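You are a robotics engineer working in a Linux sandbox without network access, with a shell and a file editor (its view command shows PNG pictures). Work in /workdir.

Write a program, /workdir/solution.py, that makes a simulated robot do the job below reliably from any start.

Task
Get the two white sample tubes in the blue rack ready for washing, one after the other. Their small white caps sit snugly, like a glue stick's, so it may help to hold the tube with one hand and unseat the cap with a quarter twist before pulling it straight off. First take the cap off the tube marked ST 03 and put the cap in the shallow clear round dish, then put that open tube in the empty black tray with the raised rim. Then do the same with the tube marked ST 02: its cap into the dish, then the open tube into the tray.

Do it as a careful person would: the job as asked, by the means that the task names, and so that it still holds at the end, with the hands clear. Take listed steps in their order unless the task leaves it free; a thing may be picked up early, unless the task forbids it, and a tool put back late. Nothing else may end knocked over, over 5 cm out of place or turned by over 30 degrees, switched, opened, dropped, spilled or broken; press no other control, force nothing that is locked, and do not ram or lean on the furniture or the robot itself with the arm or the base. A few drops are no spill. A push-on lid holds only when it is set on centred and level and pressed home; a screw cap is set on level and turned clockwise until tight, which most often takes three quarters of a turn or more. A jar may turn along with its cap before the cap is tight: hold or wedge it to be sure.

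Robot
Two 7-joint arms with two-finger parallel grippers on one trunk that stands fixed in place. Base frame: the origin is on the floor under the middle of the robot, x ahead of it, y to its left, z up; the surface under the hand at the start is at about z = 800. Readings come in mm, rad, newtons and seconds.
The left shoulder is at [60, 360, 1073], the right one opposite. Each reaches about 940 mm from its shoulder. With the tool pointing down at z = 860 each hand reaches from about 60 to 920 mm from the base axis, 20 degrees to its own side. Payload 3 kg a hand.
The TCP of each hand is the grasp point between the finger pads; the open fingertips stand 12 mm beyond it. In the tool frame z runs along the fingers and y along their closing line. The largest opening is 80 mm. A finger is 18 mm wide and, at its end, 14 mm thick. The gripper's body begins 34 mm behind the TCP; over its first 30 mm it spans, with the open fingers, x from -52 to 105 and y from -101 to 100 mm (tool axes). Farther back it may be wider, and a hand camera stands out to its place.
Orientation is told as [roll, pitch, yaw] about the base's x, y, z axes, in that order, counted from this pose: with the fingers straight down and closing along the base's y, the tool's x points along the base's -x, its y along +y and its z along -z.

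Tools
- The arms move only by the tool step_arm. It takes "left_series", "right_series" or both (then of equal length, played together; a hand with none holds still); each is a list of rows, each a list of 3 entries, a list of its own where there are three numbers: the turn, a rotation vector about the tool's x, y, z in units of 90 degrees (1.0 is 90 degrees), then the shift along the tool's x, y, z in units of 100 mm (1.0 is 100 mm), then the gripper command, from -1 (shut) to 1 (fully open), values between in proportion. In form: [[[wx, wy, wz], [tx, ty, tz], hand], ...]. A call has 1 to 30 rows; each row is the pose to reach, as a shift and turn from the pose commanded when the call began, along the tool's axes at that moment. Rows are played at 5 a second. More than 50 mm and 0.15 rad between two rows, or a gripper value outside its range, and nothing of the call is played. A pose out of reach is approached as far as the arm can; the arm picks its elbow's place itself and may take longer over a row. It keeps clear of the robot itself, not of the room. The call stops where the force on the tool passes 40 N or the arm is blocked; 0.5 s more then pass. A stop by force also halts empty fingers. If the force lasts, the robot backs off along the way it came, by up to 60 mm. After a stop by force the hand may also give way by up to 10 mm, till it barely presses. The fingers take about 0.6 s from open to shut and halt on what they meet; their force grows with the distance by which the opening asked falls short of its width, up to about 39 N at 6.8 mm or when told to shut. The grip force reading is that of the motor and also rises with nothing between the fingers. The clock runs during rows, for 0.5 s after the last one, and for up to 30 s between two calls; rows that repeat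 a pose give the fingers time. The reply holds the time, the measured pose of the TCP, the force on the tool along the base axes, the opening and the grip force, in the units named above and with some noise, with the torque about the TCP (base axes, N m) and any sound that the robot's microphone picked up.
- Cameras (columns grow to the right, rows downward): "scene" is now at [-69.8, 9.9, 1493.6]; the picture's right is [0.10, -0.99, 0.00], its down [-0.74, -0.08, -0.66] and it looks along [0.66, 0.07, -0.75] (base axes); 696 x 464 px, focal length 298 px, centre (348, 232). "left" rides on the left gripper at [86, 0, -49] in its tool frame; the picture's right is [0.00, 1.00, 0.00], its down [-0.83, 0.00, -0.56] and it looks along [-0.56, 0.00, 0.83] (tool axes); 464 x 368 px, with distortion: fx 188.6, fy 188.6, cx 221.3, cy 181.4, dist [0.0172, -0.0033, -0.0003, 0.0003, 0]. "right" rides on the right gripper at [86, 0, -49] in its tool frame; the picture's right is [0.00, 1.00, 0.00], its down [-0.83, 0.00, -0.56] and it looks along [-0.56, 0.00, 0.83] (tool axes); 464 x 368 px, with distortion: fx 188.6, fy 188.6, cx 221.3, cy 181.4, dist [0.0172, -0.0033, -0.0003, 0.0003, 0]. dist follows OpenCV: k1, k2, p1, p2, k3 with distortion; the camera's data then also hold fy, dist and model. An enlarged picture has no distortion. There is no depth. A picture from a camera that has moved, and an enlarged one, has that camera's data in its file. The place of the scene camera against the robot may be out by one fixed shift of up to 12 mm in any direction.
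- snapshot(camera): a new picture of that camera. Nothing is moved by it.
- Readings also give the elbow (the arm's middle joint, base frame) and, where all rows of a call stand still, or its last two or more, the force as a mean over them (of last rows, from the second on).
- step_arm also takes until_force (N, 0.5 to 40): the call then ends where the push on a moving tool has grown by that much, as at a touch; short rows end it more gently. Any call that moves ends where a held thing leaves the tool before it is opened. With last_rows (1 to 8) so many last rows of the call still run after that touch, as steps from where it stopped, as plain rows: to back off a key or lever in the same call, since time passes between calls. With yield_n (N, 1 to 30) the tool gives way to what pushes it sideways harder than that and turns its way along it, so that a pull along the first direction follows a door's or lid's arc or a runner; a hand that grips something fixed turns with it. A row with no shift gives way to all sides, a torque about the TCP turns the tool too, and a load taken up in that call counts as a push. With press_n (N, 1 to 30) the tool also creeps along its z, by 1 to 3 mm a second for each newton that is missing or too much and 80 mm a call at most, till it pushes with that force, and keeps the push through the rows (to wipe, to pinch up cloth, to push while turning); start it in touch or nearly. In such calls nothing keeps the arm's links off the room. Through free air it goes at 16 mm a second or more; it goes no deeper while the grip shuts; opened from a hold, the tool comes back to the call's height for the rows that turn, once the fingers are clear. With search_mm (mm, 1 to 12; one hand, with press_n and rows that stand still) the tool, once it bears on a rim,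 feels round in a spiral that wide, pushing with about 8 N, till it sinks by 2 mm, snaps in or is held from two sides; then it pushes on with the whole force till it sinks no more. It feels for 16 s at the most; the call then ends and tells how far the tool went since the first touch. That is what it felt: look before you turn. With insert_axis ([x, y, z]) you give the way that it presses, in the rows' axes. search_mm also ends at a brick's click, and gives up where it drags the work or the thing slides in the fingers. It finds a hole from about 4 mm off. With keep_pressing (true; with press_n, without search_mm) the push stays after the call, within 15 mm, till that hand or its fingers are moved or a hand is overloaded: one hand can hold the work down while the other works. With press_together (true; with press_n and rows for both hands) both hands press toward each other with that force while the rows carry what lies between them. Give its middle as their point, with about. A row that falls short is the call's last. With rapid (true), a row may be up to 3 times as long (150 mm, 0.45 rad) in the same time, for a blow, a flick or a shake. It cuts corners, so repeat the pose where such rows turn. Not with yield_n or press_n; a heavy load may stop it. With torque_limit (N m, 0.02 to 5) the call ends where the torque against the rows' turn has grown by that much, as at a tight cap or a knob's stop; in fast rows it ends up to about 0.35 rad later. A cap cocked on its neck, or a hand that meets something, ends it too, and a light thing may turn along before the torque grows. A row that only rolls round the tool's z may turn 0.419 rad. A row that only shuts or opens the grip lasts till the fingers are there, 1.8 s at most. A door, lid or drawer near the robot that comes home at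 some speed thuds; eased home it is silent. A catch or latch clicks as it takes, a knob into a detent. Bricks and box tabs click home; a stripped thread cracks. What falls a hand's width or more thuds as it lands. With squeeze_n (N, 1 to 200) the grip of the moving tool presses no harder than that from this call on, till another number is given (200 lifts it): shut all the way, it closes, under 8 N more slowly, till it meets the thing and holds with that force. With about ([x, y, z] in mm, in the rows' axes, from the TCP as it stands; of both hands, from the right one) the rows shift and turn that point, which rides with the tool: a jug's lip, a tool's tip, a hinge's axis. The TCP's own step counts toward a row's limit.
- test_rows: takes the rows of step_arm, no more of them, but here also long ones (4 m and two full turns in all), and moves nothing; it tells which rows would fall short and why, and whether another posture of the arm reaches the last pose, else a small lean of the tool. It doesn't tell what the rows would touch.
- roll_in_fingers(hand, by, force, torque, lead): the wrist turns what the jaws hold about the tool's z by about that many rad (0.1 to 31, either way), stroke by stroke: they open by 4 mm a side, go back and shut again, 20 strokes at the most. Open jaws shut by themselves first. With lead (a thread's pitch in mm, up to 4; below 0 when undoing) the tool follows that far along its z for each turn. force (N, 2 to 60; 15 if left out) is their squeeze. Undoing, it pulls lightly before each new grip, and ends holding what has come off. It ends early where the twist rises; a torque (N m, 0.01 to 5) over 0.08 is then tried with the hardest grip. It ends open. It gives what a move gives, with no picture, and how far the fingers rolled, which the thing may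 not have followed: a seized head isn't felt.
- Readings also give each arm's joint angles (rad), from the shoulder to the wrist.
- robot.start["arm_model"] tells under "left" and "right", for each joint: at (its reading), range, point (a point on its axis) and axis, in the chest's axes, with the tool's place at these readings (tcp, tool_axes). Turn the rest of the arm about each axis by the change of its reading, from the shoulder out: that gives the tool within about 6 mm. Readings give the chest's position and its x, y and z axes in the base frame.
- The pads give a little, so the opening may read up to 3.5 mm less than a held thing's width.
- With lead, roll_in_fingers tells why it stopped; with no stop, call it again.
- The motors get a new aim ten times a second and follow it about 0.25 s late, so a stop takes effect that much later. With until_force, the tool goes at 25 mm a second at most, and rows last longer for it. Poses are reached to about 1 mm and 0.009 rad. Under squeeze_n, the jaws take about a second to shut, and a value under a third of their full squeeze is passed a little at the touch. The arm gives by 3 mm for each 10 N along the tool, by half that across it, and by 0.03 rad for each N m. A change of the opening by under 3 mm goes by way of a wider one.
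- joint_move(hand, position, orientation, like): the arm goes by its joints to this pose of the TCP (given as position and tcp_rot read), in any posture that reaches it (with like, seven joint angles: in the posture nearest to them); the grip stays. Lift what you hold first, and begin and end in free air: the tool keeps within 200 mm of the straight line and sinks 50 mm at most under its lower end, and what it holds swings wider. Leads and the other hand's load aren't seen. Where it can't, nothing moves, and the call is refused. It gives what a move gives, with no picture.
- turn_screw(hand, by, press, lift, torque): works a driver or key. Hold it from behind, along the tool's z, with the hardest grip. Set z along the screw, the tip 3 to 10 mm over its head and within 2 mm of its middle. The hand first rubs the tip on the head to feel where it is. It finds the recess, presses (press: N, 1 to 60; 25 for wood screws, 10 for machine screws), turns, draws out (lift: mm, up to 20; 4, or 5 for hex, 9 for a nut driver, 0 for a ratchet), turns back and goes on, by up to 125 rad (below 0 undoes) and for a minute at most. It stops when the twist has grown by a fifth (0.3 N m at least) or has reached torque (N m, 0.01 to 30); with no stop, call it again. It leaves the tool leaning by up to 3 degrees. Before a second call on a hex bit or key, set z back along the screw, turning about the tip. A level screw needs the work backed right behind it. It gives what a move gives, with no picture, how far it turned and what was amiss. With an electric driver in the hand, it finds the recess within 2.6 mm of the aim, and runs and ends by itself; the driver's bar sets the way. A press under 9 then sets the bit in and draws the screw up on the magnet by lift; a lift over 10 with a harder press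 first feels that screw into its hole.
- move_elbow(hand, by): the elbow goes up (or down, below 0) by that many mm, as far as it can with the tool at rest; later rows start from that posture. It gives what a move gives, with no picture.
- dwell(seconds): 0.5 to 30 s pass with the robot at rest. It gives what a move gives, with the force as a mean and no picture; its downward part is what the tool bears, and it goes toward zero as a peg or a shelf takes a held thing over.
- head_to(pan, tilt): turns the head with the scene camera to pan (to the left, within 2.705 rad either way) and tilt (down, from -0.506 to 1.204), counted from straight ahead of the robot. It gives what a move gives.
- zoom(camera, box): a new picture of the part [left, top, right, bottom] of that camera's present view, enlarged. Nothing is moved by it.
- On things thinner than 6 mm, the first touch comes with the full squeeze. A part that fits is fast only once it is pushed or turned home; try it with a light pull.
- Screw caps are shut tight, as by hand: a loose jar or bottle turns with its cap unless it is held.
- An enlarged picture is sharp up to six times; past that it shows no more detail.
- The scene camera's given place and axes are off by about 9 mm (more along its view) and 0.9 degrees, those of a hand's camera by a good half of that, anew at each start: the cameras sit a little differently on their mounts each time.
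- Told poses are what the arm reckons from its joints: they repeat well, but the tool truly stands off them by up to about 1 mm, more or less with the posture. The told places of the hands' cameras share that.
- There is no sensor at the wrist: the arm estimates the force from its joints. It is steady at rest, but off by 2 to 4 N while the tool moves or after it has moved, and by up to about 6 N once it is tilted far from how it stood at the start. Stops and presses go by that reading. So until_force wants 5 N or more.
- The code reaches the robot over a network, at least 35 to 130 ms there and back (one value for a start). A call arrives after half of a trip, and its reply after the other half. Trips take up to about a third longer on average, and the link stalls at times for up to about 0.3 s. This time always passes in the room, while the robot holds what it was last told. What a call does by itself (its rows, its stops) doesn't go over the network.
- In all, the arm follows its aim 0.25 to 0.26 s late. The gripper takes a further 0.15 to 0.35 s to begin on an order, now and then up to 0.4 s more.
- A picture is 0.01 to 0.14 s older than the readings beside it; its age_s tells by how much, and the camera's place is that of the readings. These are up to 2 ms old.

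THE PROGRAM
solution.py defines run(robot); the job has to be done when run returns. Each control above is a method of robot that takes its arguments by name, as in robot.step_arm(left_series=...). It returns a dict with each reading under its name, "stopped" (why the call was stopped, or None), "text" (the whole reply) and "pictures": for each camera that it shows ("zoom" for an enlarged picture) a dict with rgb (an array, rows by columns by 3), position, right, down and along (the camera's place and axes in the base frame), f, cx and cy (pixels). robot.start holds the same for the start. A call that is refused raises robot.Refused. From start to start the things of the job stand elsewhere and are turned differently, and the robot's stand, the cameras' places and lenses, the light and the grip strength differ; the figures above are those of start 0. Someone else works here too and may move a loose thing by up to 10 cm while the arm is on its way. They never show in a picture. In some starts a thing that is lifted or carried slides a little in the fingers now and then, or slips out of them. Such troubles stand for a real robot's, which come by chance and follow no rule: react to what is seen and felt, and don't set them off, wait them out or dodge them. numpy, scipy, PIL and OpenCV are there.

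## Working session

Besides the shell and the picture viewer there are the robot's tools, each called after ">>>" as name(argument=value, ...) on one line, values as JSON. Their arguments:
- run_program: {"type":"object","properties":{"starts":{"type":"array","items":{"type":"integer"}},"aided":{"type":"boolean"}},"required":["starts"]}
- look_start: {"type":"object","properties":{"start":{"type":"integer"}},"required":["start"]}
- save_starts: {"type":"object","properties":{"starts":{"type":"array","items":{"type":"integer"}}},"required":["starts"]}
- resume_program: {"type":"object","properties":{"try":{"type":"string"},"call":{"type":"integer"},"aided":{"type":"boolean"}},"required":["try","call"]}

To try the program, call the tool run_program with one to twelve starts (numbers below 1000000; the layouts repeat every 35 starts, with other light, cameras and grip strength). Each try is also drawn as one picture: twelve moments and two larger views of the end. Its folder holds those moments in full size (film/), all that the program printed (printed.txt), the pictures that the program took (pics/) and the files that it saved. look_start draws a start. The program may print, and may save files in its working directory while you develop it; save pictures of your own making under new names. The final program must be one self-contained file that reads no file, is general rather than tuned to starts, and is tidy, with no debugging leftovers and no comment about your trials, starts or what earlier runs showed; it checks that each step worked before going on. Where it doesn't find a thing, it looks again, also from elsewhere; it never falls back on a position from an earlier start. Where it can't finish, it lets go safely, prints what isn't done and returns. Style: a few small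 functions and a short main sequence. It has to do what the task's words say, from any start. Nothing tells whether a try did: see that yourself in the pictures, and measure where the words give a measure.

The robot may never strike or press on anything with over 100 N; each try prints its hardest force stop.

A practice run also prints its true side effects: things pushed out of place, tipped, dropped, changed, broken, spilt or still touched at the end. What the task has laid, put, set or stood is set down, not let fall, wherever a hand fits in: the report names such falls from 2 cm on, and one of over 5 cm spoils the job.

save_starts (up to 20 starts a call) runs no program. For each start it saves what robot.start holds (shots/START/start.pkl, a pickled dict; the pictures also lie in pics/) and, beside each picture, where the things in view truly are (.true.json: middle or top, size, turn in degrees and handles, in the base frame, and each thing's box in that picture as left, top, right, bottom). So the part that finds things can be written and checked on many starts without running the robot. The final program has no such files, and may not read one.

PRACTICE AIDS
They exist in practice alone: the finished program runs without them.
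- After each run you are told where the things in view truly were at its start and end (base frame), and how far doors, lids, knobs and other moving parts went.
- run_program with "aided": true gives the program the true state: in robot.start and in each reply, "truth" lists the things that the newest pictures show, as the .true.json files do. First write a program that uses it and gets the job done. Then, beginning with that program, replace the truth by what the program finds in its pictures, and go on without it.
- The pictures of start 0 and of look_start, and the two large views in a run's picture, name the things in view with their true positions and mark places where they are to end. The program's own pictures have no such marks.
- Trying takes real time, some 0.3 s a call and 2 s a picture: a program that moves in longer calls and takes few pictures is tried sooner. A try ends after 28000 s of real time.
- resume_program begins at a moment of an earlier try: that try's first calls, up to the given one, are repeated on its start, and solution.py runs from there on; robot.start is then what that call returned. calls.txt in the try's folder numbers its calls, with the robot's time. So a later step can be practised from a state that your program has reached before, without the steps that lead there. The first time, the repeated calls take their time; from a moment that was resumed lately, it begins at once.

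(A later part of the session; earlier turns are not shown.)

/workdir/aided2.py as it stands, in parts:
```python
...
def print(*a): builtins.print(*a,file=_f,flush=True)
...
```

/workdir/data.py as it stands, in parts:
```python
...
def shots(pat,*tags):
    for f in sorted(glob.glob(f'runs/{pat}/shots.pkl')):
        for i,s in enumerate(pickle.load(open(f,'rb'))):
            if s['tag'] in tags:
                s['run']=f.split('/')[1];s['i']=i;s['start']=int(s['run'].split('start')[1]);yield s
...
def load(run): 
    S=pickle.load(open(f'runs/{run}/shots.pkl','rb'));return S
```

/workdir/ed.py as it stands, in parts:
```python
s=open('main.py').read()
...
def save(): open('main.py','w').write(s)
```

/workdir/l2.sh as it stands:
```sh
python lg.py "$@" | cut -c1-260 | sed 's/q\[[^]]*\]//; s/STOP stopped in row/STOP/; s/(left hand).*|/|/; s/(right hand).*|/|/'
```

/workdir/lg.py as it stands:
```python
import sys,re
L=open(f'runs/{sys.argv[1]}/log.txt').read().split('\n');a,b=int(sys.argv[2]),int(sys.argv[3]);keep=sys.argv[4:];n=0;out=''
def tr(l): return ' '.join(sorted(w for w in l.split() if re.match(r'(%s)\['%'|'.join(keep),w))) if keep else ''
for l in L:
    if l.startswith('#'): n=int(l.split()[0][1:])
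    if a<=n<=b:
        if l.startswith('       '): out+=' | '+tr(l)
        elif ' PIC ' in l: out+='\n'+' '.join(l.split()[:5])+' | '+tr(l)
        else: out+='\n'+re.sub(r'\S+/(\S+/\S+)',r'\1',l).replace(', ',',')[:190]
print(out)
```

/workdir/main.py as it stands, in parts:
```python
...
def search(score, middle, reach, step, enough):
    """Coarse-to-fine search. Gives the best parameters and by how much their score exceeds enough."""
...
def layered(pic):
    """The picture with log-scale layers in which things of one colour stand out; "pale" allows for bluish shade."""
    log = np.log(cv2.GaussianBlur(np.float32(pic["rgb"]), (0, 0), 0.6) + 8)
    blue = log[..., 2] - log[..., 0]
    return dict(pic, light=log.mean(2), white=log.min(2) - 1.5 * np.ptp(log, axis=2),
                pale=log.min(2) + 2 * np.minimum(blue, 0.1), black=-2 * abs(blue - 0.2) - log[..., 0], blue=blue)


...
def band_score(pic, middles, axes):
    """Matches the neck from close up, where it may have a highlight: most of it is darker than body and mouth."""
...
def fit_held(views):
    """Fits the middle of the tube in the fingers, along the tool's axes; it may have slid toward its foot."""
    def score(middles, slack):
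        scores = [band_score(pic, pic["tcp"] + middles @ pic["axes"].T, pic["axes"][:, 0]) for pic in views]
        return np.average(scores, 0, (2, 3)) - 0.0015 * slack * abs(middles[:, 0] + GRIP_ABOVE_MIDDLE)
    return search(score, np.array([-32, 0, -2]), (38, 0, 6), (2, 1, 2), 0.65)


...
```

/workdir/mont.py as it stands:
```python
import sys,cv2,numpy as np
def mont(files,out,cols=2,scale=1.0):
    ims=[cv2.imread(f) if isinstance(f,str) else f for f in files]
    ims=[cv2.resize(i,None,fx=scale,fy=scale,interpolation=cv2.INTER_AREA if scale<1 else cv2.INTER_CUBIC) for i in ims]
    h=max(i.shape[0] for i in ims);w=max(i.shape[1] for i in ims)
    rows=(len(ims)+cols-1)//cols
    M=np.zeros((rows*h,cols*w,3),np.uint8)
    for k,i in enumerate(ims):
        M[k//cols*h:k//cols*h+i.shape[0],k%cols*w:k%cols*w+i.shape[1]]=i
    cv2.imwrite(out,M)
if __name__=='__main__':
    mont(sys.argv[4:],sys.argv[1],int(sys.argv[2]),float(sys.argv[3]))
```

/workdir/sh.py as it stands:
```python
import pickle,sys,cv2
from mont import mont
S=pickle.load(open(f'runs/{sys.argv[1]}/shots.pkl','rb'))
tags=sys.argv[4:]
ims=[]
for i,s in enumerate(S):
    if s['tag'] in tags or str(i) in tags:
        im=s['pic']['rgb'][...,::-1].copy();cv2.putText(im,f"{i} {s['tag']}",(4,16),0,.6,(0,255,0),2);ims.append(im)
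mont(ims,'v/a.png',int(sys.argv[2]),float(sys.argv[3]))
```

>>> run_program(starts=[184,185,186,187,188,189,190,191,192,193,194,195], aided=true)

```text
start 184: the program ran to its end; ended at 318 s after 220 calls; force stops 0; side effects: none; picture: runs/059_start184/film.png
truly, at the start (base frame, mm): sample tube middle [634.0, -164.0, 903.0], turned -105.0 degrees; petri dish middle [599.0, -325.0, 807.0], turned 36.0 degrees; black tube tray top [418.0, 160.0, 802.0], turned -94.0 degrees; sample tube middle [634.0, -98.0, 903.0], turned -80.0 degrees; tube cap middle [634.0, -164.0, 995.0], turned -105.0 degrees; tube cap middle [634.0, -98.0, 995.0], turned -80.0 degrees; crust crumb middle [605.0, 259.0, 804.0], turned -71.0 degrees; crust crumb middle [619.0, 287.0, 804.0], turned -37.0 degrees; crust crumb middle [684.0, 298.0, 804.0], turned 28.0 degrees; blue tube rack middle [630.0, -65.0, 819.0], turned -90.0 degrees; pebble middle [867.0, 180.0, 804.0], turned -122.0 degrees; crust crumb middle [654.0, 371.0, 804.0], turned 0.0 degrees; black tube tray middle [418.0, 160.0, 812.0], turned -94.0 degrees; flat pebble middle [829.0, 340.0, 808.0], turned -107.0 degrees; crust crumb middle [657.0, 415.0, 804.0], turned -38.0 degrees; tester power switch middle [836.0, -303.0, 891.0], turned to -0.0 degrees (shut 0.0, open 18.0)
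truly, at the end (base frame, mm): sample tube middle [423.0, 202.0, 817.0], turned -92.0 degrees; petri dish middle [600.0, -323.0, 807.0], turned 37.0 degrees; black tube tray top [418.0, 160.0, 802.0], turned -94.0 degrees; sample tube middle [417.0, 128.0, 817.0], turned -95.0 degrees; tube cap middle [589.0, -319.0, 813.0], turned -134.0 degrees; tube cap middle [617.0, -319.0, 813.0], turned -91.0 degrees; black tube tray middle [418.0, 160.0, 812.0], turned -94.0 degrees
truly, parts that move: tester power switch turns from 0 (shut) to 18 (open) degrees: -0 at the start, -0 to -0 on the way, -0 at the end; green test button slides from 0 (shut) to 4 (open) mm: -0 at the start, -0 to -0 on the way, -0 at the end; tester lid turns from 0 (shut) to 100 (open) degrees: -0 at the start, -0 to -0 on the way, -0 at the end; vent valve turns from 0 (shut) to 90 (open) degrees: 0 at the start, 0 to 0 on the way, 0 at the end

start 185: the program ran to its end; ended at 335 s after 226 calls; force stops 0; side effects: none; picture: runs/059_start185/film.png
truly, at the start (base frame, mm): sample tube middle [684.0, -164.0, 903.0], turned -105.0 degrees; petri dish middle [532.0, -330.0, 807.0], turned -17.0 degrees; black tube tray top [479.0, 39.0, 802.0], turned -32.0 degrees; sample tube middle [684.0, -98.0, 903.0], turned -80.0 degrees; tube cap middle [684.0, -164.0, 995.0], turned -105.0 degrees; tube cap middle [684.0, -98.0, 995.0], turned -80.0 degrees; grey rock core middle [695.0, -501.0, 809.0], turned -90.0 degrees; black tube tray middle [479.0, 39.0, 812.0], turned -32.0 degrees; brown rock core middle [695.0, -541.0, 809.0], turned -90.0 degrees; white core tray middle [695.0, -540.0, 806.0], turned -90.0 degrees; tester power switch middle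 [886.0, -303.0, 891.0], turned to -0.0 degrees (shut 0.0, open 18.0); cream rock core middle [695.0, -581.0, 809.0], turned -90.0 degrees; blue tube rack middle [680.0, -65.0, 819.0], turned -90.0 degrees
truly, at the end (base frame, mm): sample tube middle [452.0, 58.0, 817.0], turned -34.0 degrees; petri dish middle [532.0, -330.0, 807.0], turned -16.0 degrees; black tube tray top [479.0, 39.0, 802.0], turned -32.0 degrees; sample tube middle [508.0, 22.0, 817.0], turned -37.0 degrees; tube cap middle [521.0, -327.0, 812.0], turned -134.0 degrees; tube cap middle [544.0, -323.0, 812.0], turned -91.0 degrees
truly, parts that move: tester power switch turns from 0 (shut) to 18 (open) degrees: -0 at the start, -0 to -0 on the way, -0 at the end; green test button slides from 0 (shut) to 4 (open) mm: -0 at the start, -0 to -0 on the way, -0 at the end; tester lid turns from 0 (shut) to 100 (open) degrees: -0 at the start, -0 to -0 on the way, -0 at the end; vent valve turns from 0 (shut) to 90 (open) degrees: 0 at the start, 0 to 0 on the way, 0 at the end

start 186: the program ran to its end; ended at 332 s after 220 calls; force stops 0; side effects: none; picture: runs/059_start186/film.png
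truly, at the start (base frame, mm): sample tube middle [634.0, -164.0, 903.0], turned -105.0 degrees; petri dish middle [383.0, -350.0, 807.0], turned 143.0 degrees; black tube tray top [430.0, 315.0, 802.0], turned 88.0 degrees; sample tube middle [634.0, -98.0, 903.0], turned -80.0 degrees; tube cap middle [634.0, -164.0, 995.0], turned -105.0 degrees; tube cap middle [634.0, -98.0, 995.0], turned -80.0 degrees; tester power switch middle [836.0, -303.0, 891.0], turned to -0.0 degrees (shut 0.0, open 18.0); black tube tray middle [430.0, 315.0, 812.0], turned 88.0 degrees; crust crumb middle [684.0, 298.0, 804.0], turned 28.0 degrees; green test button middle [838.0, -460.0, 890.0], slid to -0.0 (shut 0.0, open 4.0)
truly, at the end (base frame, mm): sample tube middle [432.0, 361.0, 817.0], turned -90.0 degrees; petri dish middle [383.0, -350.0, 807.0], turned 143.0 degrees; black tube tray top [430.0, 315.0, 802.0], turned 88.0 degrees; sample tube middle [431.0, 282.0, 817.0], turned -94.0 degrees; black tube tray middle [430.0, 315.0, 812.0], turned 88.0 degrees; tube cap middle [400.0, -346.0, 812.0], turned -91.0 degrees; tube cap middle [370.0, -346.0, 812.0], turned -132.0 degrees
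truly, parts that move: tester power switch turns from 0 (shut) to 18 (open) degrees: -0 at the start, -0 to -0 on the way, -0 at the end; green test button slides from 0 (shut) to 4 (open) mm: -0 at the start, -0 to -0 on the way, -0 at the end; tester lid turns from 0 (shut) to 100 (open) degrees: -0 at the start, -0 to -0 on the way, -0 at the end

start 187: the program ran to its end; ended at 334 s after 220 calls; force stops 0; side effects: none; picture: runs/059_start187/film.png
truly, at the start (base frame, mm): sample tube middle [634.0, -164.0, 903.0], turned -105.0 degrees; petri dish middle [507.0, -497.0, 807.0], turned -37.0 degrees; black tube tray top [418.0, 238.0, 802.0], turned 97.0 degrees; sample tube middle [634.0, -98.0, 903.0], turned -80.0 degrees; tube cap middle [634.0, -164.0, 995.0], turned -105.0 degrees; tube cap middle [634.0, -98.0, 995.0], turned -80.0 degrees
truly, at the end (base frame, mm): sample tube middle [415.0, 280.0, 817.0], turned -80.0 degrees; petri dish middle [507.0, -497.0, 807.0], turned -37.0 degrees; black tube tray top [418.0, 238.0, 802.0], turned 97.0 degrees; sample tube middle [423.0, 208.0, 817.0], turned -84.0 degrees; black tube tray middle [418.0, 238.0, 812.0], turned 97.0 degrees; tube cap middle [497.0, -496.0, 812.0], turned -136.0 degrees; tube cap middle [527.0, -494.0, 812.0], turned -92.0 degrees
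truly, parts that move: tester power switch turns from 0 (shut) to 18 (open) degrees: -0 at the start, -0 to -0 on the way, -0 at the end; green test button slides from 0 (shut) to 4 (open) mm: -0 at the start, -0 to -0 on the way, -0 at the end; tester lid turns from 0 (shut) to 100 (open) degrees: -0 at the start, -0 to -0 on the way, -0 at the end; vent valve turns from 0 (shut) to 90 (open) degrees: 0 at the start, 0 to 0 on the way, 0 at the end; bench scale tare button slides from 0 (shut) to 2 (open) mm: -0 at the start, -0 to -0 on the way, -0 at the end

start 188: the program ran to its end; ended at 328 s after 225 calls; force stops 0; side effects: none; picture: runs/059_start188/film.png
truly, at the start (base frame, mm): sample tube middle [684.0, -114.0, 903.0], turned -105.0 degrees; petri dish middle [512.0, -37.0, 807.0], turned -63.0 degrees; black tube tray top [472.0, 215.0, 802.0], turned 53.0 degrees; sample tube middle [684.0, -48.0, 903.0], turned -80.0 degrees; tube cap middle [684.0, -114.0, 995.0], turned -105.0 degrees; tube cap middle [684.0, -48.0, 995.0], turned -80.0 degrees; black tube tray middle [472.0, 215.0, 812.0], turned 53.0 degrees; crust crumb middle [734.0, 348.0, 804.0], turned 28.0 degrees
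truly, at the end (base frame, mm): sample tube middle [490.0, 244.0, 817.0], turned 53.0 degrees; petri dish middle [511.0, -36.0, 807.0], turned -64.0 degrees; black tube tray top [472.0, 215.0, 802.0], turned 53.0 degrees; sample tube middle [449.0, 194.0, 817.0], turned 50.0 degrees; black tube tray middle [472.0, 215.0, 812.0], turned 53.0 degrees; crust crumb middle [655.0, 309.0, 804.0], turned -71.0 degrees; crust crumb middle [669.0, 337.0, 804.0], turned -37.0 degrees; crust crumb middle [704.0, 421.0, 804.0], turned 0.0 degrees
truly, parts that move: tester power switch turns from 0 (shut) to 18 (open) degrees: -0 at the start, -0 to -0 on the way, -0 at the end; green test button slides from 0 (shut) to 4 (open) mm: -0 at the start, -0 to -0 on the way, -0 at the end; tester lid turns from 0 (shut) to 100 (open) degrees: -0 at the start, -0 to -0 on the way, -0 at the end

start 189: the program ran to its end; ended at 329 s after 221 calls; force stops 0; side effects: none; picture: runs/059_start189/film.png
truly, at the start (base frame, mm): sample tube middle [634.0, -114.0, 903.0], turned -105.0 degrees; petri dish middle [696.0, -238.0, 807.0], turned -161.0 degrees; black tube tray top [423.0, 411.0, 802.0], turned 99.0 degrees; sample tube middle [634.0, -48.0, 903.0], turned -80.0 degrees; tube cap middle [634.0, -114.0, 995.0], turned -105.0 degrees; tube cap middle [634.0, -48.0, 995.0], turned -80.0 degrees; tester power switch middle [836.0, -253.0, 891.0], turned to -0.0 degrees (shut 0.0, open 18.0); green test button middle [838.0, -410.0, 890.0], slid to -0.0 (shut 0.0, open 4.0); blue tube rack middle [630.0, -15.0, 819.0], turned -90.0 degrees; tester lid middle [950.0, -370.0, 945.0], turned to -0.0 degrees (shut 0.0, open 100.0); vent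 valve middle [838.0, -480.0, 902.0], turned to 0.0 degrees (shut 0.0, open 90.0); vacuum seal tester middle [900.0, -370.0, 868.0], turned -90.0 degrees; grey rock core middle [645.0, -451.0, 809.0], turned -90.0 degrees; brown rock core middle [645.0, -491.0, 809.0], turned -90.0 degrees; white core tray middle [645.0, -490.0, 806.0], turned -90.0 degrees
truly, at the end (base frame, mm): sample tube middle [419.0, 441.0, 817.0], turned -80.0 degrees; petri dish middle [698.0, -240.0, 807.0], turned -162.0 degrees; black tube tray top [423.0, 411.0, 802.0], turned 99.0 degrees; sample tube middle [431.0, 371.0, 817.0], turned -82.0 degrees; black tube tray middle [423.0, 411.0, 812.0], turned 99.0 degrees; grey rock core middle [645.0, -451.0, 809.0], turned -90.0 degrees
truly, parts that move: tester power switch turns from 0 (shut) to 18 (open) degrees: -0 at the start, -0 to -0 on the way, -0 at the end; green test button slides from 0 (shut) to 4 (open) mm: -0 at the start, -0 to -0 on the way, -0 at the end; tester lid turns from 0 (shut) to 100 (open) degrees: -0 at the start, -0 to -0 on the way, -0 at the end; vent valve turns from 0 (shut) to 90 (open) degrees: 0 at the start, 0 to 0 on the way, 0 at the end

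start 190: the program ran to its end; ended at 323 s after 226 calls; force stops 0; side effects: none; picture: runs/059_start190/film.png
truly, at the start (base frame, mm): sample tube middle [734.0, -164.0, 903.0], turned -105.0 degrees; petri dish middle [583.0, -291.0, 807.0], turned 21.0 degrees; black tube tray top [510.0, 249.0, 802.0], turned 40.0 degrees; sample tube middle [734.0, -98.0, 903.0], turned -80.0 degrees; tube cap middle [734.0, -164.0, 995.0], turned -105.0 degrees; tube cap middle [734.0, -98.0, 995.0], turned -80.0 degrees; black tube tray middle [510.0, 249.0, 812.0], turned 40.0 degrees
truly, at the end (base frame, mm): sample tube middle [532.0, 265.0, 817.0], turned 38.0 degrees; petri dish middle [583.0, -291.0, 807.0], turned 21.0 degrees; black tube tray top [510.0, 249.0, 802.0], turned 40.0 degrees; sample tube middle [484.0, 228.0, 817.0], turned 37.0 degrees; black tube tray middle [510.0, 249.0, 812.0], turned 40.0 degrees; tube cap middle [573.0, -287.0, 812.0], turned -135.0 degrees; tube cap middle [599.0, -290.0, 812.0], turned -87.0 degrees
truly, parts that move: tester power switch turns from 0 (shut) to 18 (open) degrees: -0 at the start, -0 to -0 on the way, -0 at the end; green test button slides from 0 (shut) to 4 (open) mm: -0 at the start, -0 to -0 on the way, -0 at the end; tester lid turns from 0 (shut) to 100 (open) degrees: -0 at the start, -0 to -0 on the way, -0 at the end; vent valve turns from 0 (shut) to 90 (open) degrees: 0 at the start, 0 to 0 on the way, 0 at the end

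start 191: the program ran to its end; ended at 324 s after 222 calls; force stops 0; side effects: none; picture: runs/059_start191/film.png
truly, at the start (base frame, mm): sample tube middle [684.0, -164.0, 903.0], turned -105.0 degrees; petri dish middle [729.0, -335.0, 807.0], turned -176.0 degrees; black tube tray top [459.0, 148.0, 802.0], turned 79.0 degrees; sample tube middle [684.0, -98.0, 903.0], turned -80.0 degrees; tube cap middle [684.0, -164.0, 995.0], turned -105.0 degrees; tube cap middle [684.0, -98.0, 995.0], turned -80.0 degrees; black tube tray middle [459.0, 148.0, 812.0], turned 79.0 degrees; crust crumb middle [734.0, 298.0, 804.0], turned 28.0 degrees; grey rock core middle [695.0, -501.0, 809.0], turned -90.0 degrees
truly, at the end (base frame, mm): sample tube middle [468.0, 187.0, 817.0], turned -99.0 degrees; petri dish middle [730.0, -334.0, 807.0], turned -176.0 degrees; black tube tray top [459.0, 148.0, 802.0], turned 79.0 degrees; sample tube middle [453.0, 116.0, 817.0], turned -103.0 degrees
truly, parts that move: tester power switch turns from 0 (shut) to 18 (open) degrees: -0 at the start, -0 to -0 on the way, -0 at the end; green test button slides from 0 (shut) to 4 (open) mm: -0 at the start, -0 to -0 on the way, -0 at the end; tester lid turns from 0 (shut) to 100 (open) degrees: -0 at the start, -0 to -0 on the way, -0 at the end; vent valve turns from 0 (shut) to 90 (open) degrees: 0 at the start, 0 to 0 on the way, 0 at the end

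start 192: the program ran to its end; ended at 338 s after 221 calls; force stops 0; side effects: none; picture: runs/059_start192/film.png
truly, at the start (base frame, mm): sample tube middle [634.0, -114.0, 903.0], turned -105.0 degrees; petri dish middle [474.0, 26.0, 807.0], turned -136.0 degrees; black tube tray top [410.0, 315.0, 802.0], turned -68.0 degrees; sample tube middle [634.0, -48.0, 903.0], turned -80.0 degrees; tube cap middle [634.0, -114.0, 995.0], turned -105.0 degrees; tube cap middle [634.0, -48.0, 995.0], turned -80.0 degrees; crust crumb middle [619.0, 337.0, 804.0], turned -37.0 degrees; crust crumb middle [684.0, 348.0, 804.0], turned 28.0 degrees; blue tube rack middle [630.0, -15.0, 819.0], turned -90.0 degrees; crust crumb middle [654.0, 421.0, 804.0], turned 0.0 degrees; black tube tray middle [410.0, 315.0, 812.0], turned -68.0 degrees; tester power switch middle [836.0, -253.0, 891.0], turned to -0.0 degrees (shut 0.0, open 18.0); grey rock core middle [645.0, -451.0, 809.0], turned -90.0 degrees
truly, at the end (base frame, mm): sample tube middle [395.0, 344.0, 817.0], turned -66.0 degrees; petri dish middle [474.0, 26.0, 807.0], turned -136.0 degrees; black tube tray top [410.0, 315.0, 802.0], turned -68.0 degrees; sample tube middle [422.0, 279.0, 817.0], turned -71.0 degrees; black tube tray middle [410.0, 315.0, 812.0], turned -68.0 degrees; grey rock core middle [645.0, -451.0, 809.0], turned -90.0 degrees
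truly, parts that move: tester power switch turns from 0 (shut) to 18 (open) degrees: -0 at the start, -0 to -0 on the way, -0 at the end; green test button slides from 0 (shut) to 4 (open) mm: -0 at the start, -0 to -0 on the way, -0 at the end; tester lid turns from 0 (shut) to 100 (open) degrees: -0 at the start, -0 to -0 on the way, -0 at the end; vent valve turns from 0 (shut) to 90 (open) degrees: 0 at the start, 0 to 0 on the way, 0 at the end

start 193: the program ran to its end; ended at 347 s after 222 calls; force stops 0; side effects: none; picture: runs/059_start193/film.png
truly, at the start (base frame, mm): sample tube middle [734.0, -114.0, 903.0], turned -105.0 degrees; petri dish middle [471.0, -368.0, 807.0], turned 12.0 degrees; black tube tray top [508.0, 372.0, 802.0], turned -102.0 degrees; sample tube middle [734.0, -48.0, 903.0], turned -80.0 degrees; tube cap middle [734.0, -114.0, 995.0], turned -105.0 degrees; tube cap middle [734.0, -48.0, 995.0], turned -80.0 degrees
truly, at the end (base frame, mm): sample tube middle [515.0, 398.0, 817.0], turned 79.0 degrees; petri dish middle [471.0, -368.0, 807.0], turned 12.0 degrees; black tube tray top [508.0, 372.0, 802.0], turned -102.0 degrees; sample tube middle [502.0, 340.0, 817.0], turned 75.0 degrees; black tube tray middle [508.0, 372.0, 812.0], turned -102.0 degrees; tube cap middle [490.0, -367.0, 812.0], turned -91.0 degrees; tube cap middle [464.0, -365.0, 812.0], turned -132.0 degrees
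truly, parts that move: tester power switch turns from 0 (shut) to 18 (open) degrees: -0 at the start, -0 to -0 on the way, -0 at the end; green test button slides from 0 (shut) to 4 (open) mm: -0 at the start, -0 to -0 on the way, -0 at the end; tester lid turns from 0 (shut) to 100 (open) degrees: -0 at the start, -0 to -0 on the way, -0 at the end; vent valve turns from 0 (shut) to 90 (open) degrees: 0 at the start, 0 to 0 on the way, 0 at the end

start 194: the program ran to its end; ended at 347 s after 237 calls; force stops 0; side effects: none; picture: runs/059_start194/film.png
truly, at the start (base frame, mm): sample tube middle [734.0, -214.0, 903.0], turned -105.0 degrees; petri dish middle [578.0, -338.0, 807.0], turned 16.0 degrees; black tube tray top [536.0, 74.0, 802.0], turned 11.0 degrees; sample tube middle [734.0, -148.0, 903.0], turned -80.0 degrees; tube cap middle [734.0, -214.0, 995.0], turned -105.0 degrees; tube cap middle [734.0, -148.0, 995.0], turned -80.0 degrees; black tube tray middle [536.0, 74.0, 812.0], turned 11.0 degrees
truly, at the end (base frame, mm): sample tube middle [505.0, 69.0, 817.0], turned 12.0 degrees; petri dish middle [578.0, -338.0, 807.0], turned 16.0 degrees; black tube tray top [536.0, 74.0, 802.0], turned 11.0 degrees; sample tube middle [565.0, 89.0, 817.0], turned 10.0 degrees; tube cap middle [566.0, -333.0, 812.0], turned -135.0 degrees; tube cap middle [595.0, -334.0, 812.0], turned -91.0 degrees
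truly, parts that move: tester power switch turns from 0 (shut) to 18 (open) degrees: -0 at the start, -0 to -0 on the way, -0 at the end; green test button slides from 0 (shut) to 4 (open) mm: -0 at the start, -0 to -0 on the way, -0 at the end; tester lid turns from 0 (shut) to 100 (open) degrees: -0 at the start, -0 to -0 on the way, -0 at the end; vent valve turns from 0 (shut) to 90 (open) degrees: 0 at the start, 0 to 0 on the way, 0 at the end

start 195: the program ran to its end; ended at 333 s after 221 calls; force stops 0; side effects: none; picture: runs/059_start195/film.png
truly, at the start (base frame, mm): sample tube middle [684.0, -164.0, 903.0], turned -105.0 degrees; petri dish middle [416.0, -423.0, 807.0], turned 41.0 degrees; black tube tray top [477.0, 319.0, 802.0], turned -5.0 degrees; sample tube middle [684.0, -98.0, 903.0], turned -80.0 degrees; tube cap middle [684.0, -164.0, 995.0], turned -105.0 degrees; tube cap middle [684.0, -98.0, 995.0], turned -80.0 degrees; black tube tray middle [477.0, 319.0, 812.0], turned -5.0 degrees; crust crumb middle [669.0, 287.0, 804.0], turned -37.0 degrees; crust crumb middle [734.0, 298.0, 804.0], turned 28.0 degrees
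truly, at the end (base frame, mm): sample tube middle [446.0, 322.0, 817.0], turned -3.0 degrees; petri dish middle [417.0, -421.0, 807.0], turned 42.0 degrees; black tube tray top [477.0, 319.0, 802.0], turned -5.0 degrees; sample tube middle [514.0, 318.0, 817.0], turned -6.0 degrees; black tube tray middle [477.0, 319.0, 812.0], turned -5.0 degrees; tube cap middle [434.0, -422.0, 812.0], turned -90.0 degrees; tube cap middle [409.0, -417.0, 812.0], turned -135.0 degrees; crust crumb middle [669.0, 287.0, 804.0], turned -37.0 degrees; crust crumb middle [655.0, 259.0, 804.0], turned -71.0 degrees; crust crumb middle [704.0, 371.0, 804.0], turned 0.0 degrees; crust crumb middle [707.0, 415.0, 804.0], turned -38.0 degrees
truly, parts that move: tester power switch turns from 0 (shut) to 18 (open) degrees: -0 at the start, -0 to -0 on the way, -0 at the end; green test button slides from 0 (shut) to 4 (open) mm: -0 at the start, -0 to -0 on the way, -0 at the end; tester lid turns from 0 (shut) to 100 (open) degrees: -0 at the start, -0 to -0 on the way, -0 at the end; vent valve turns from 0 (shut) to 90 (open) degrees: 0 at the start, 0 to 0 on the way, 0 at the end
```

```bash
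cd /workdir && python3 sm.py 059 | cut -c1-330; sed -n 153,161p main.py
```

```text
== 059_start184 g 36.3  tubes [-42, 2]z817 [32, 1]z817 caps r12z813t0 r17z813t0 moved rack3 dish2 tray0  
== 059_start185 g 25.3  tubes [-33, 2]z817 [34, 1]z817 caps r11z812t0 r14z812t0 moved rack1 dish0 tray0  
== 059_start186 g 31.0  tubes [46, 0]z817 [-33, -2]z817 caps r17z812t0 r14z812t0 moved rack2 dish0 tray0  
== 059_start187 g 33.9  tubes [42, -2]z817 [-30, -1]z817 caps r10z812t0 r20z812t0 moved rack4 dish0 tray0  
== 059_start188 g 26.9  tubes [34, 3]z817 [-31, 6]z817 caps r15z812t0 r14z812t0 moved rack6 dish1 tray0  
== 059_start189 g 33.0  tubes [30, -1]z817 [-41, -2]z817 caps r11z813t0 r15z813t0 moved rack3 dish3 tray0  
== 059_start190 g 22.9  tubes [27, -2]z817 [-33, 1]z817 caps r11z812t0 r16z812t0 moved rack1 dish0 tray0  
== 059_start191 g 34.0  tubes [40, -1]z817 [-33, 0]z817 caps r13z813t0 r19z813t0 moved rack4 dish1 tray0  
== 059_start192 g 36.0  tubes [-33, -3]z817 [38, -2]z817 caps r12z812t0 r17z812t0 moved rack2 dish0 tray0  
== 059_start193 g 37.1  tubes [-27, 1]z817 [33, 1]z817 caps r19z812t0 r8z812t0 moved rack4 dish0 tray0  
== 059_start194 g 30.8  tubes [-31, 1]z817 [31, 9]z817 caps r13z812t0 r17z812t0 moved rack3 dish0 tray0  
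      #220 316.7 left put_tube/lay_tube/lower  [552.1, 155.0, 834.1] F [-0.1, -1.0, 0.8] w 16.7 31.3  STOP  5 (left hand): the force on the tool changed by as much as was asked
      #220 TROUBLE the left hand met something on its way down
== 059_start195 g 40.6  tubes [-31, 0]z817 [37, 2]z817 caps r17z812t0 r9z812t0 moved rack5 dish2 tray0  
    """How well the black finger pads match if the camera sits this far off, along the tool's axes."""
    scores = []
    for side in (-1, 1):
        for x, y, z, out in (([8.75], [2, 4, 6, 8], [8.6], [0.6, 0, 0.8]), ([-8.75], [2, 4, 6], [-6], [-0.4, 0, -0.9]),
                             ([-8.75], [0.2], [-4, -2, 5, 7], [0, -side, 0]), ([8.75], [9.2], [-3, 1, 5], [0, side, 0])):
            edge = points(x, side * (arm.width / 2 + np.array(y)), z) - shifts[:, None]
            scores.append(contrast(pic, "light", arm.place(edge), arm.axes @ out * max(slack, 0.7)))
    return np.mean(scores, 0)
```

View /workdir/runs/059_start188/film.png

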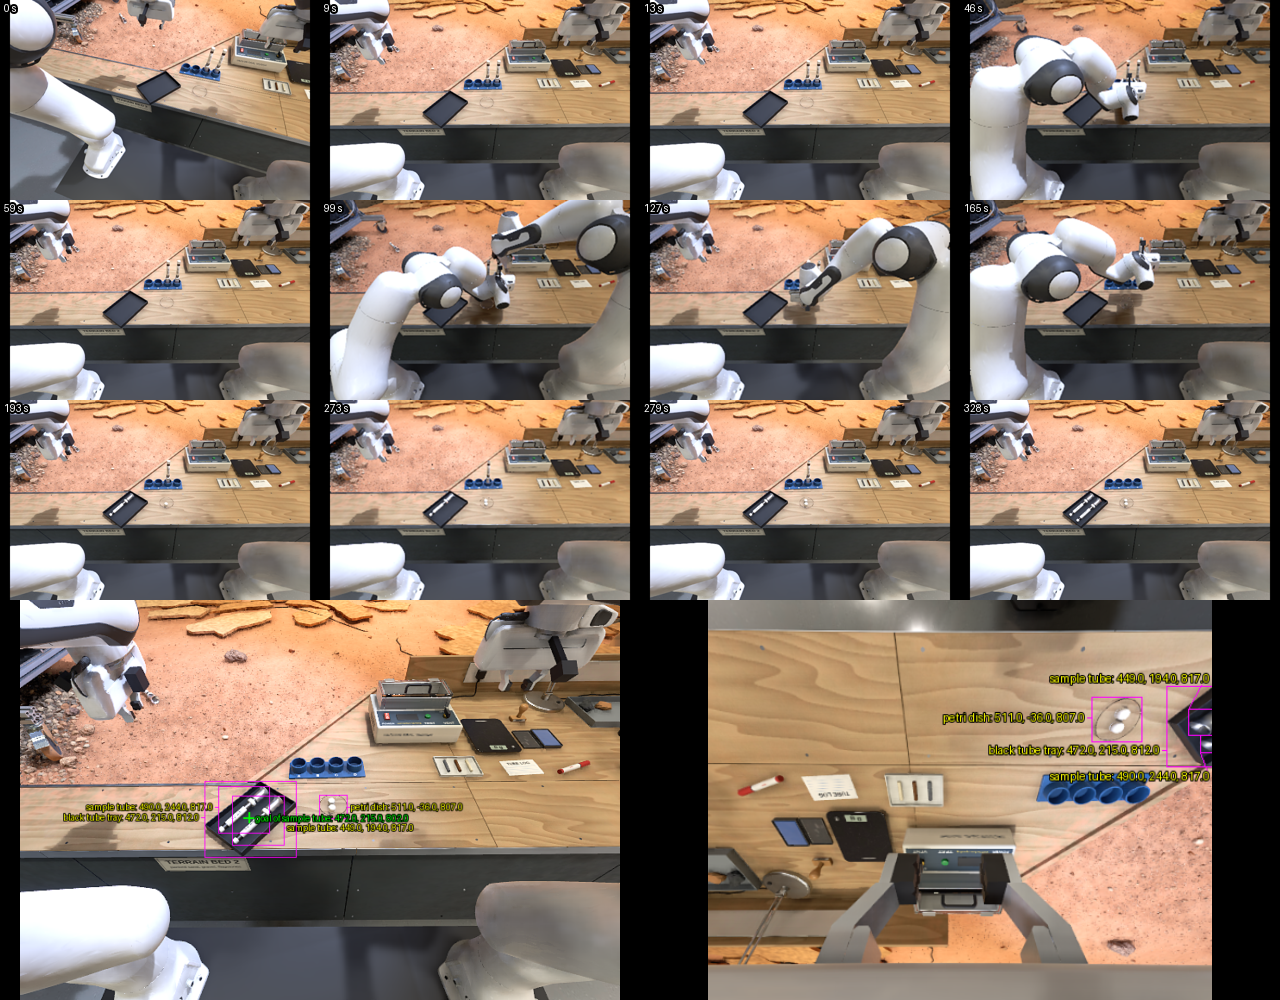

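```bash
cd /workdir && sh l2.sh 059_start194 205 237 tube tray | cut -c1-220
```

```text
#205 PIC 53 left find_tube/inspect/views_of | tray[536,74,812]/11/0 tube[505,69,817]/12/94 tube[735,-150,903]/-70/0
   FIT fit_standing [733.51,-150.76,904.0] 0.24
   FIT fit_standing [733.51,-150.76,903.5] 0.31
#207 295.4 left take_tube/grip_tube  [729.9,-151.5,913.9] F [-1.3,-1.4,3.7] w 50.0 0.0   | tray[536,74,812]/11/0 tube[505,69,817]/12/94 tube[735,-150,903]/-70/0
#208 296.9 left grasp/fingers  [730.0,-151.2,914.6] F [-1.2,-0.8,5.5] w 16.9 30.8   | tray[536,74,812]/11/0 tube[505,69,817]/12/94 tube[735,-151,904]/-69/1
#209 299.5 left put_tube/take_tube  [730.7,-151.1,1059.5] F [-0.6,-0.6,1.6] w 16.9 31.4   | tray[536,74,812]/11/0 tube[505,69,817]/12/94 tube[735,-150,1048]/-69/1
#210 301.0 left take_tube/leave_rack  [606.9,-151.2,1059.9] F [-0.1,-1.4,1.8] w 16.9 31.3   | tray[536,74,812]/11/0 tube[505,69,817]/12/94 tube[611,-151,1049]/-69/1
#211 302.7 left take_tube/leave_rack  [560.8,-58.2,1059.8] F [-0.1,-2.0,1.2] w 16.9 31.3   | tray[536,74,812]/11/0 tube[505,69,817]/12/94 tube[559,-58,1048]/-71/29
#212 305.6 left swing_over/jump joint_move [546.6,110.7,1059.6] F [0.3,-0.9,-1.6] w 16.9 31.5   | tray[536,74,812]/11/0 tube[505,69,817]/12/94 tube[549,100,1055]/11/90
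#213 307.2 left lay_tube/over_tray  [738.0,144.4,1079.6] F [-1.1,0.2,-0.5] w 16.9 31.2   | tray[536,74,812]/11/0 tube[505,69,817]/12/94 tube[740,134,1075]/11/90
#214 PIC 54 left lay_tube/over_tray/look_past_tube | tray[536,74,812]/11/0 tube[505,69,817]/12/94 tube[741,134,1075]/11/90
   FIT fit_tray [532.5,75.0,1.77] 0.53
#215 309.9 left lay_tube/over_tray  [527.4,98.8,1060.7] F [-0.8,-0.9,-0.9] w 16.7 30.5   | tray[536,74,812]/11/0 tube[505,69,817]/12/94 tube[531,84,1056]/11/89
#216 311.7 left lay_tube/over_tray  [528.0,100.0,920.0] F [0.0,-0.9,-1.5] w 16.7 30.5   | tray[536,74,812]/11/0 tube[505,69,817]/12/94 tube[532,80,916]/12/89
#217 PIC 55 left lay_tube/over_tray/look_past_tube | tray[536,74,812]/11/0 tube[505,69,817]/12/94 tube[533,80,916]/12/89
   FIT fit_tray [535.0,75.62,1.76] 0.3
   FIT fit_tray [533.75,75.62,1.77] 0.38
   FIT fit_held [-13.38,0.0,-7.62] -0.45
#218 313.0 left put_tube/lay_tube  [551.2,154.9,880.7] F [-0.8,-0.1,-1.2] w 16.7 30.7   | tray[536,74,812]/11/0 tube[505,69,817]/12/94 tube[556,135,877]/10/92
#219 315.2 left lay_tube/lower  [552.4,155.8,840.1] F [-0.5,-1.1,0.6] w 16.7 31.0   | tray[536,74,812]/11/0 tube[505,69,817]/12/94 tube[557,136,837]/11/92
#220 316.7 left lay_tube/lower  [552.1,155.0,834.1] F [-0.1,-1.0,0.8] w 16.7 31.3  STOP 5 | tray[536,74,812]/11/0 tube[505,69,817]/12/94 tube[556,135,830]/13/8
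TROUBLE the left hand met something on its way down
#221 318.5 left park_left/rise  [551.6,155.5,1059.7] F [-0.8,-0.2,-1.8] w 16.7 30.7   | tray[536,74,812]/11/0 tube[505,69,817]/12/94 tube[556,136,1054]/15/82
#222 320.7 left park_left/jump joint_move [470.9,398.7,1179.8] F [-0.1,-0.4,-1.6] w 16.7 31.4   | tube[472,379,1173]/8/79 tube[505,69,817]/12/94
#223 321.8 right survey/overview head_to [480.9,-399.9,1220.4] F [-0.2,1.2,-0.4] w 30.8 0.1   | tube[472,379,1173]/8/79 tube[505,69,817]/12/94
#224 PIC 56 scene put_tube/survey/overview | tube[472,379,1173]/8/79 tube[505,69,817]/12/94
   FIT fit_tray [551.25,85.62,1.77] 0.45
   FIT fit_tray [715.62,-119.38,1.55] -0.01
   FIT fit_tray [594.38,93.75,1.71] 0.03
#225 326.6 left swing_over/jump joint_move [546.6,110.8,1059.5] F [-1.0,-0.1,-1.1] w 16.7 31.2   | tray[536,74,812]/11/0 tube[505,69,817]/12/94 tube[551,91,1053]/16/79
#226 328.9 left lay_tube/over_tray  [737.9,143.4,1081.0] F [-1.5,-0.5,-1.7] w 16.7 30.8   | tray[536,74,812]/11/0 tube[505,69,817]/12/94 tube[742,124,1074]/16/79
#227 PIC 57 left lay_tube/over_tray/look_past_tube | tray[536,74,812]/11/0 tube[505,69,817]/12/94 tube[742,124,1074]/16/79
   FIT fit_tray [532.5,75.0,1.78] 0.51
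#228 331.7 left lay_tube/over_tray  [526.8,99.4,1059.6] F [0.1,0.8,-1.7] w 16.7 31.3   | tray[536,74,812]/11/0 tube[505,69,817]/12/94 tube[531,80,1053]/16/79
#229 333.6 left lay_tube/over_tray  [527.0,100.0,920.7] F [0.4,0.1,0.5] w 16.7 31.1   | tray[536,74,812]/11/0 tube[505,69,817]/12/94 tube[531,80,914]/16/79
#230 PIC 58 left lay_tube/over_tray/look_past_tube | tray[536,74,812]/11/0 tube[505,69,817]/12/94 tube[531,80,913]/16/79
   FIT fit_tray [534.38,73.12,1.77] 0.28
   FIT fit_tray [533.75,75.62,1.77] 0.37
   FIT fit_held [-27.5,0.0,-3.0] 0.34
#231 334.9 left put_tube/lay_tube  [560.4,109.0,882.4] F [-0.9,0.5,0.0] w 16.7 30.8   | tray[536,74,812]/11/0 tube[505,69,817]/12/94 tube[565,89,876]/15/83
#232 337.1 left lay_tube/lower  [560.0,109.5,842.3] F [-1.3,-0.1,-1.6] w 16.7 31.2   | tray[536,74,812]/11/0 tube[505,69,817]/12/94 tube[565,90,836]/15/82
#233 339.9 left lay_tube/lower  [560.7,109.4,819.8] F [0.3,-1.8,0.0] w 16.7 31.2  STOP 10 | tray[536,74,812]/11/0 tube[505,69,817]/12/94 tube[565,89,817]/10/94
#234 341.2 left lay_tube/fingers  [560.5,109.5,819.5] F [-0.2,-1.6,-0.6] w 31.7 0.1   | tray[536,74,812]/11/0 tube[505,69,817]/12/94 tube[565,89,817]/10/94
#235 343.3 left lay_tube/rise  [561.2,109.3,1059.8] F [-0.5,-0.5,-0.4] w 31.7 0.0   | tray[536,74,812]/11/0 tube[505,69,817]/12/94 tube[565,89,817]/10/94
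#236 PIC 59 left put_tube | tray[536,74,812]/11/0 tube[505,69,817]/12/94 tube[565,89,817]/10/94
   FIT fit_tray [534.38,75.0,1.77] 0.55
   FIT fit_lying [564.4,88.88,1.79] 0.22
#237 347.1 left park_left/jump joint_move [470.4,398.9,1179.6] F [-0.7,0.1,1.1] w 31.7 0.0   | tube[505,69,817]/12/94 tube[565,89,817]/10/94
END
```

```bash
cd /workdir && python3 sh.py 059_start194 2 1.4 54 55 57 58 && grep -h "FIT fit_held" runs/05[0-9]_*/log.txt | awk '{print $NF}' | sort -n | head -30 | tr '\n' ' '; grep -h "FIT fit_held" runs/05[0-9]_*/log.txt | wc -l
```

```text
-0.45 0.09 0.11 0.28 0.29 0.31 0.32 0.33 0.33 0.33 0.34 0.34 0.34 0.34 0.34 0.34 0.34 0.34 0.34 0.34 0.34 0.34 0.34 0.34 0.34 0.34 0.34 0.34 0.34 0.35 89
```

View /workdir/v/a.png

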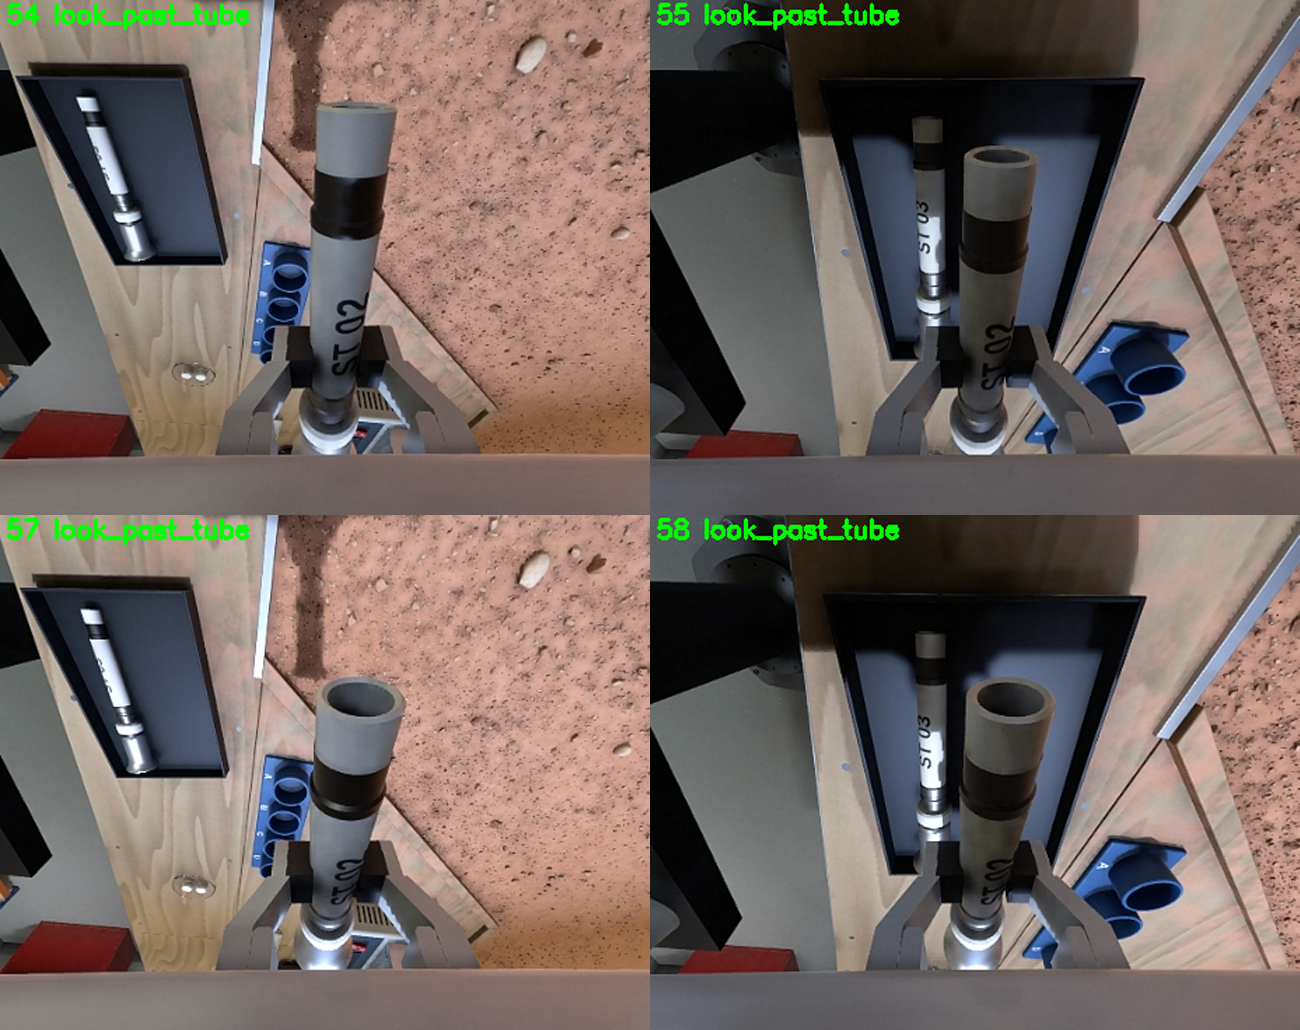

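```bash
cd /workdir && cat ed.py && cat > t_held.py <<'EOF'
import glob,pickle,sys,numpy as np,os
from multiprocessing import Pool
import main as M
def collect(d):
    try: S=pickle.load(open(d+'/shots.pkl','rb'))
    except Exception: return []
    out=[]
    for i in range(len(S)-1):
        a,b=S[i],S[i+1]
        if a['tag']==b['tag']=='look_past_tube' and a['pos'][2]>1000 and b['pos'][2]<1000 and b['width']>10 and b.get('shift') is not None:
            t=[np.array(t['centre']) for t in b['truth'] if t['name']=='sample tube']
            t=[(c-b['pos'])@b['axes'] for c in t]
            t=[c for c in t if abs(c[1])<15 and abs(c[2])<40]
            if t: out.append((d,i,a,b,t[0]))
    return out
def view(s):
    p=M.layered(s['pic']);return dict(p,position=np.array(p['position'])+s['axes']@s['shift'],tcp=s['pos'],axes=s['axes'])
def new(views):
    def score(middles, slack):
        old,new=[M.band_score(pic, pic["tcp"] + middles @ pic["axes"].T, pic["axes"][:, 0]) for pic in views]
        return np.maximum(.4*old+.6*new,new-.2) - 0.0015 * slack * abs(middles[:, 0] + M.GRIP_ABOVE_MIDDLE)
    return M.search(score, np.array([-32, 0, -2]), (38, 0, 6), (2, 1, 2), 0.65)
def go(d):
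    r=[]
    for d,i,a,b,t in collect(d):
        v=[view(a),view(b)]
        o=M.fit_held(v);n=new(v)
        f=lambda x:x[0][0] if x[1]>0 else -75
        r.append((d,i,t[0],f(o),o[1],f(n),n[1]))
    return r
if __name__=='__main__':
    ds=sorted(glob.glob('runs/0[2-5]*_start*'))
    R=[x for r in Pool(6).map(go,ds) for x in r]
    print(len(R))
    for x in R:
        if abs(x[2]-x[3])>9 or abs(x[2]-x[5])>9: print(x[0],x[1],np.round(x[2:],2))
EOF
nproc; timeout 560 python3 t_held.py
```

```text
s=open('main.py').read()
def rep(a,b):
    global s
    assert s.count(a)>=1,a
    s=s.replace(a,b)
def between(a,b,new):
    global s
    i=s.index(a);j=s.index(b,i);s=s[:i]+new+s[j:]
def save(): open('main.py','w').write(s)
2
167
runs/035_start86 35 [-6.520e+01 -5.125e+01  7.000e-02 -2.462e+01  5.000e-02]
runs/043_start112 54 [-71.   -56.     0.28 -56.     0.28]
runs/058_start176 63 [-11.55 -68.88   0.09 -18.5    0.14]
runs/059_start194 54 [-20.58 -75.    -0.45 -13.38   0.14]
```

```bash
cd /workdir && python3 - <<'EOF'
s=open('t_held.py').read()
a=s.index('def new(');b=s.index('def go(')
s=s[:a]+'''def new(views):
    def match(pic, middles):
        return M.band_score(pic, pic["tcp"] + middles @ pic["axes"].T, pic["axes"][:, 0])
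    def score(middles, slack):
        earlier=np.max([match(views[0], middles + [slid, 0, 0]) - 0.005 * slid for slid in (0, 5, 10, 15)], 0)
        return .4*earlier+.6*match(views[1],middles) - 0.0015 * slack * abs(middles[:, 0] + M.GRIP_ABOVE_MIDDLE)
    return M.search(score, np.array([-32, 0, -2]), (38, 0, 6), (2, 1, 2), 0.65)
'''+s[b:]
s=s.replace('Pool(6)','Pool(2)').replace("np.round(x[2:],2)","[round(float(v),2) for v in x[2:]]")
open('t_held.py','w').write(s)
EOF
timeout 560 python3 t_held.py; python3 sh.py 058_start176 2 1 63 64; cp v/a.png v/b.png; python3 sh.py 035_start86 2 1 35 36; python3 -c "
from PIL import Image
a,b=Image.open('v/b.png'),Image.open('v/a.png');c=Image.new('RGB',(a.width,a.height+b.height));c.paste(a,(0,0));c.paste(b,(0,a.height));c.save('v/c.png')"
```

```text
167
runs/035_start86 35 [-65.2, -51.25, 0.07, -51.25, 0.07]
runs/043_start112 54 [-71.0, -56.0, 0.28, -57.12, 0.31]
runs/058_start176 63 [-11.55, -68.88, 0.09, -13.25, 0.33]
runs/059_start194 54 [-20.58, -75.0, -0.45, -13.38, 0.33]
```

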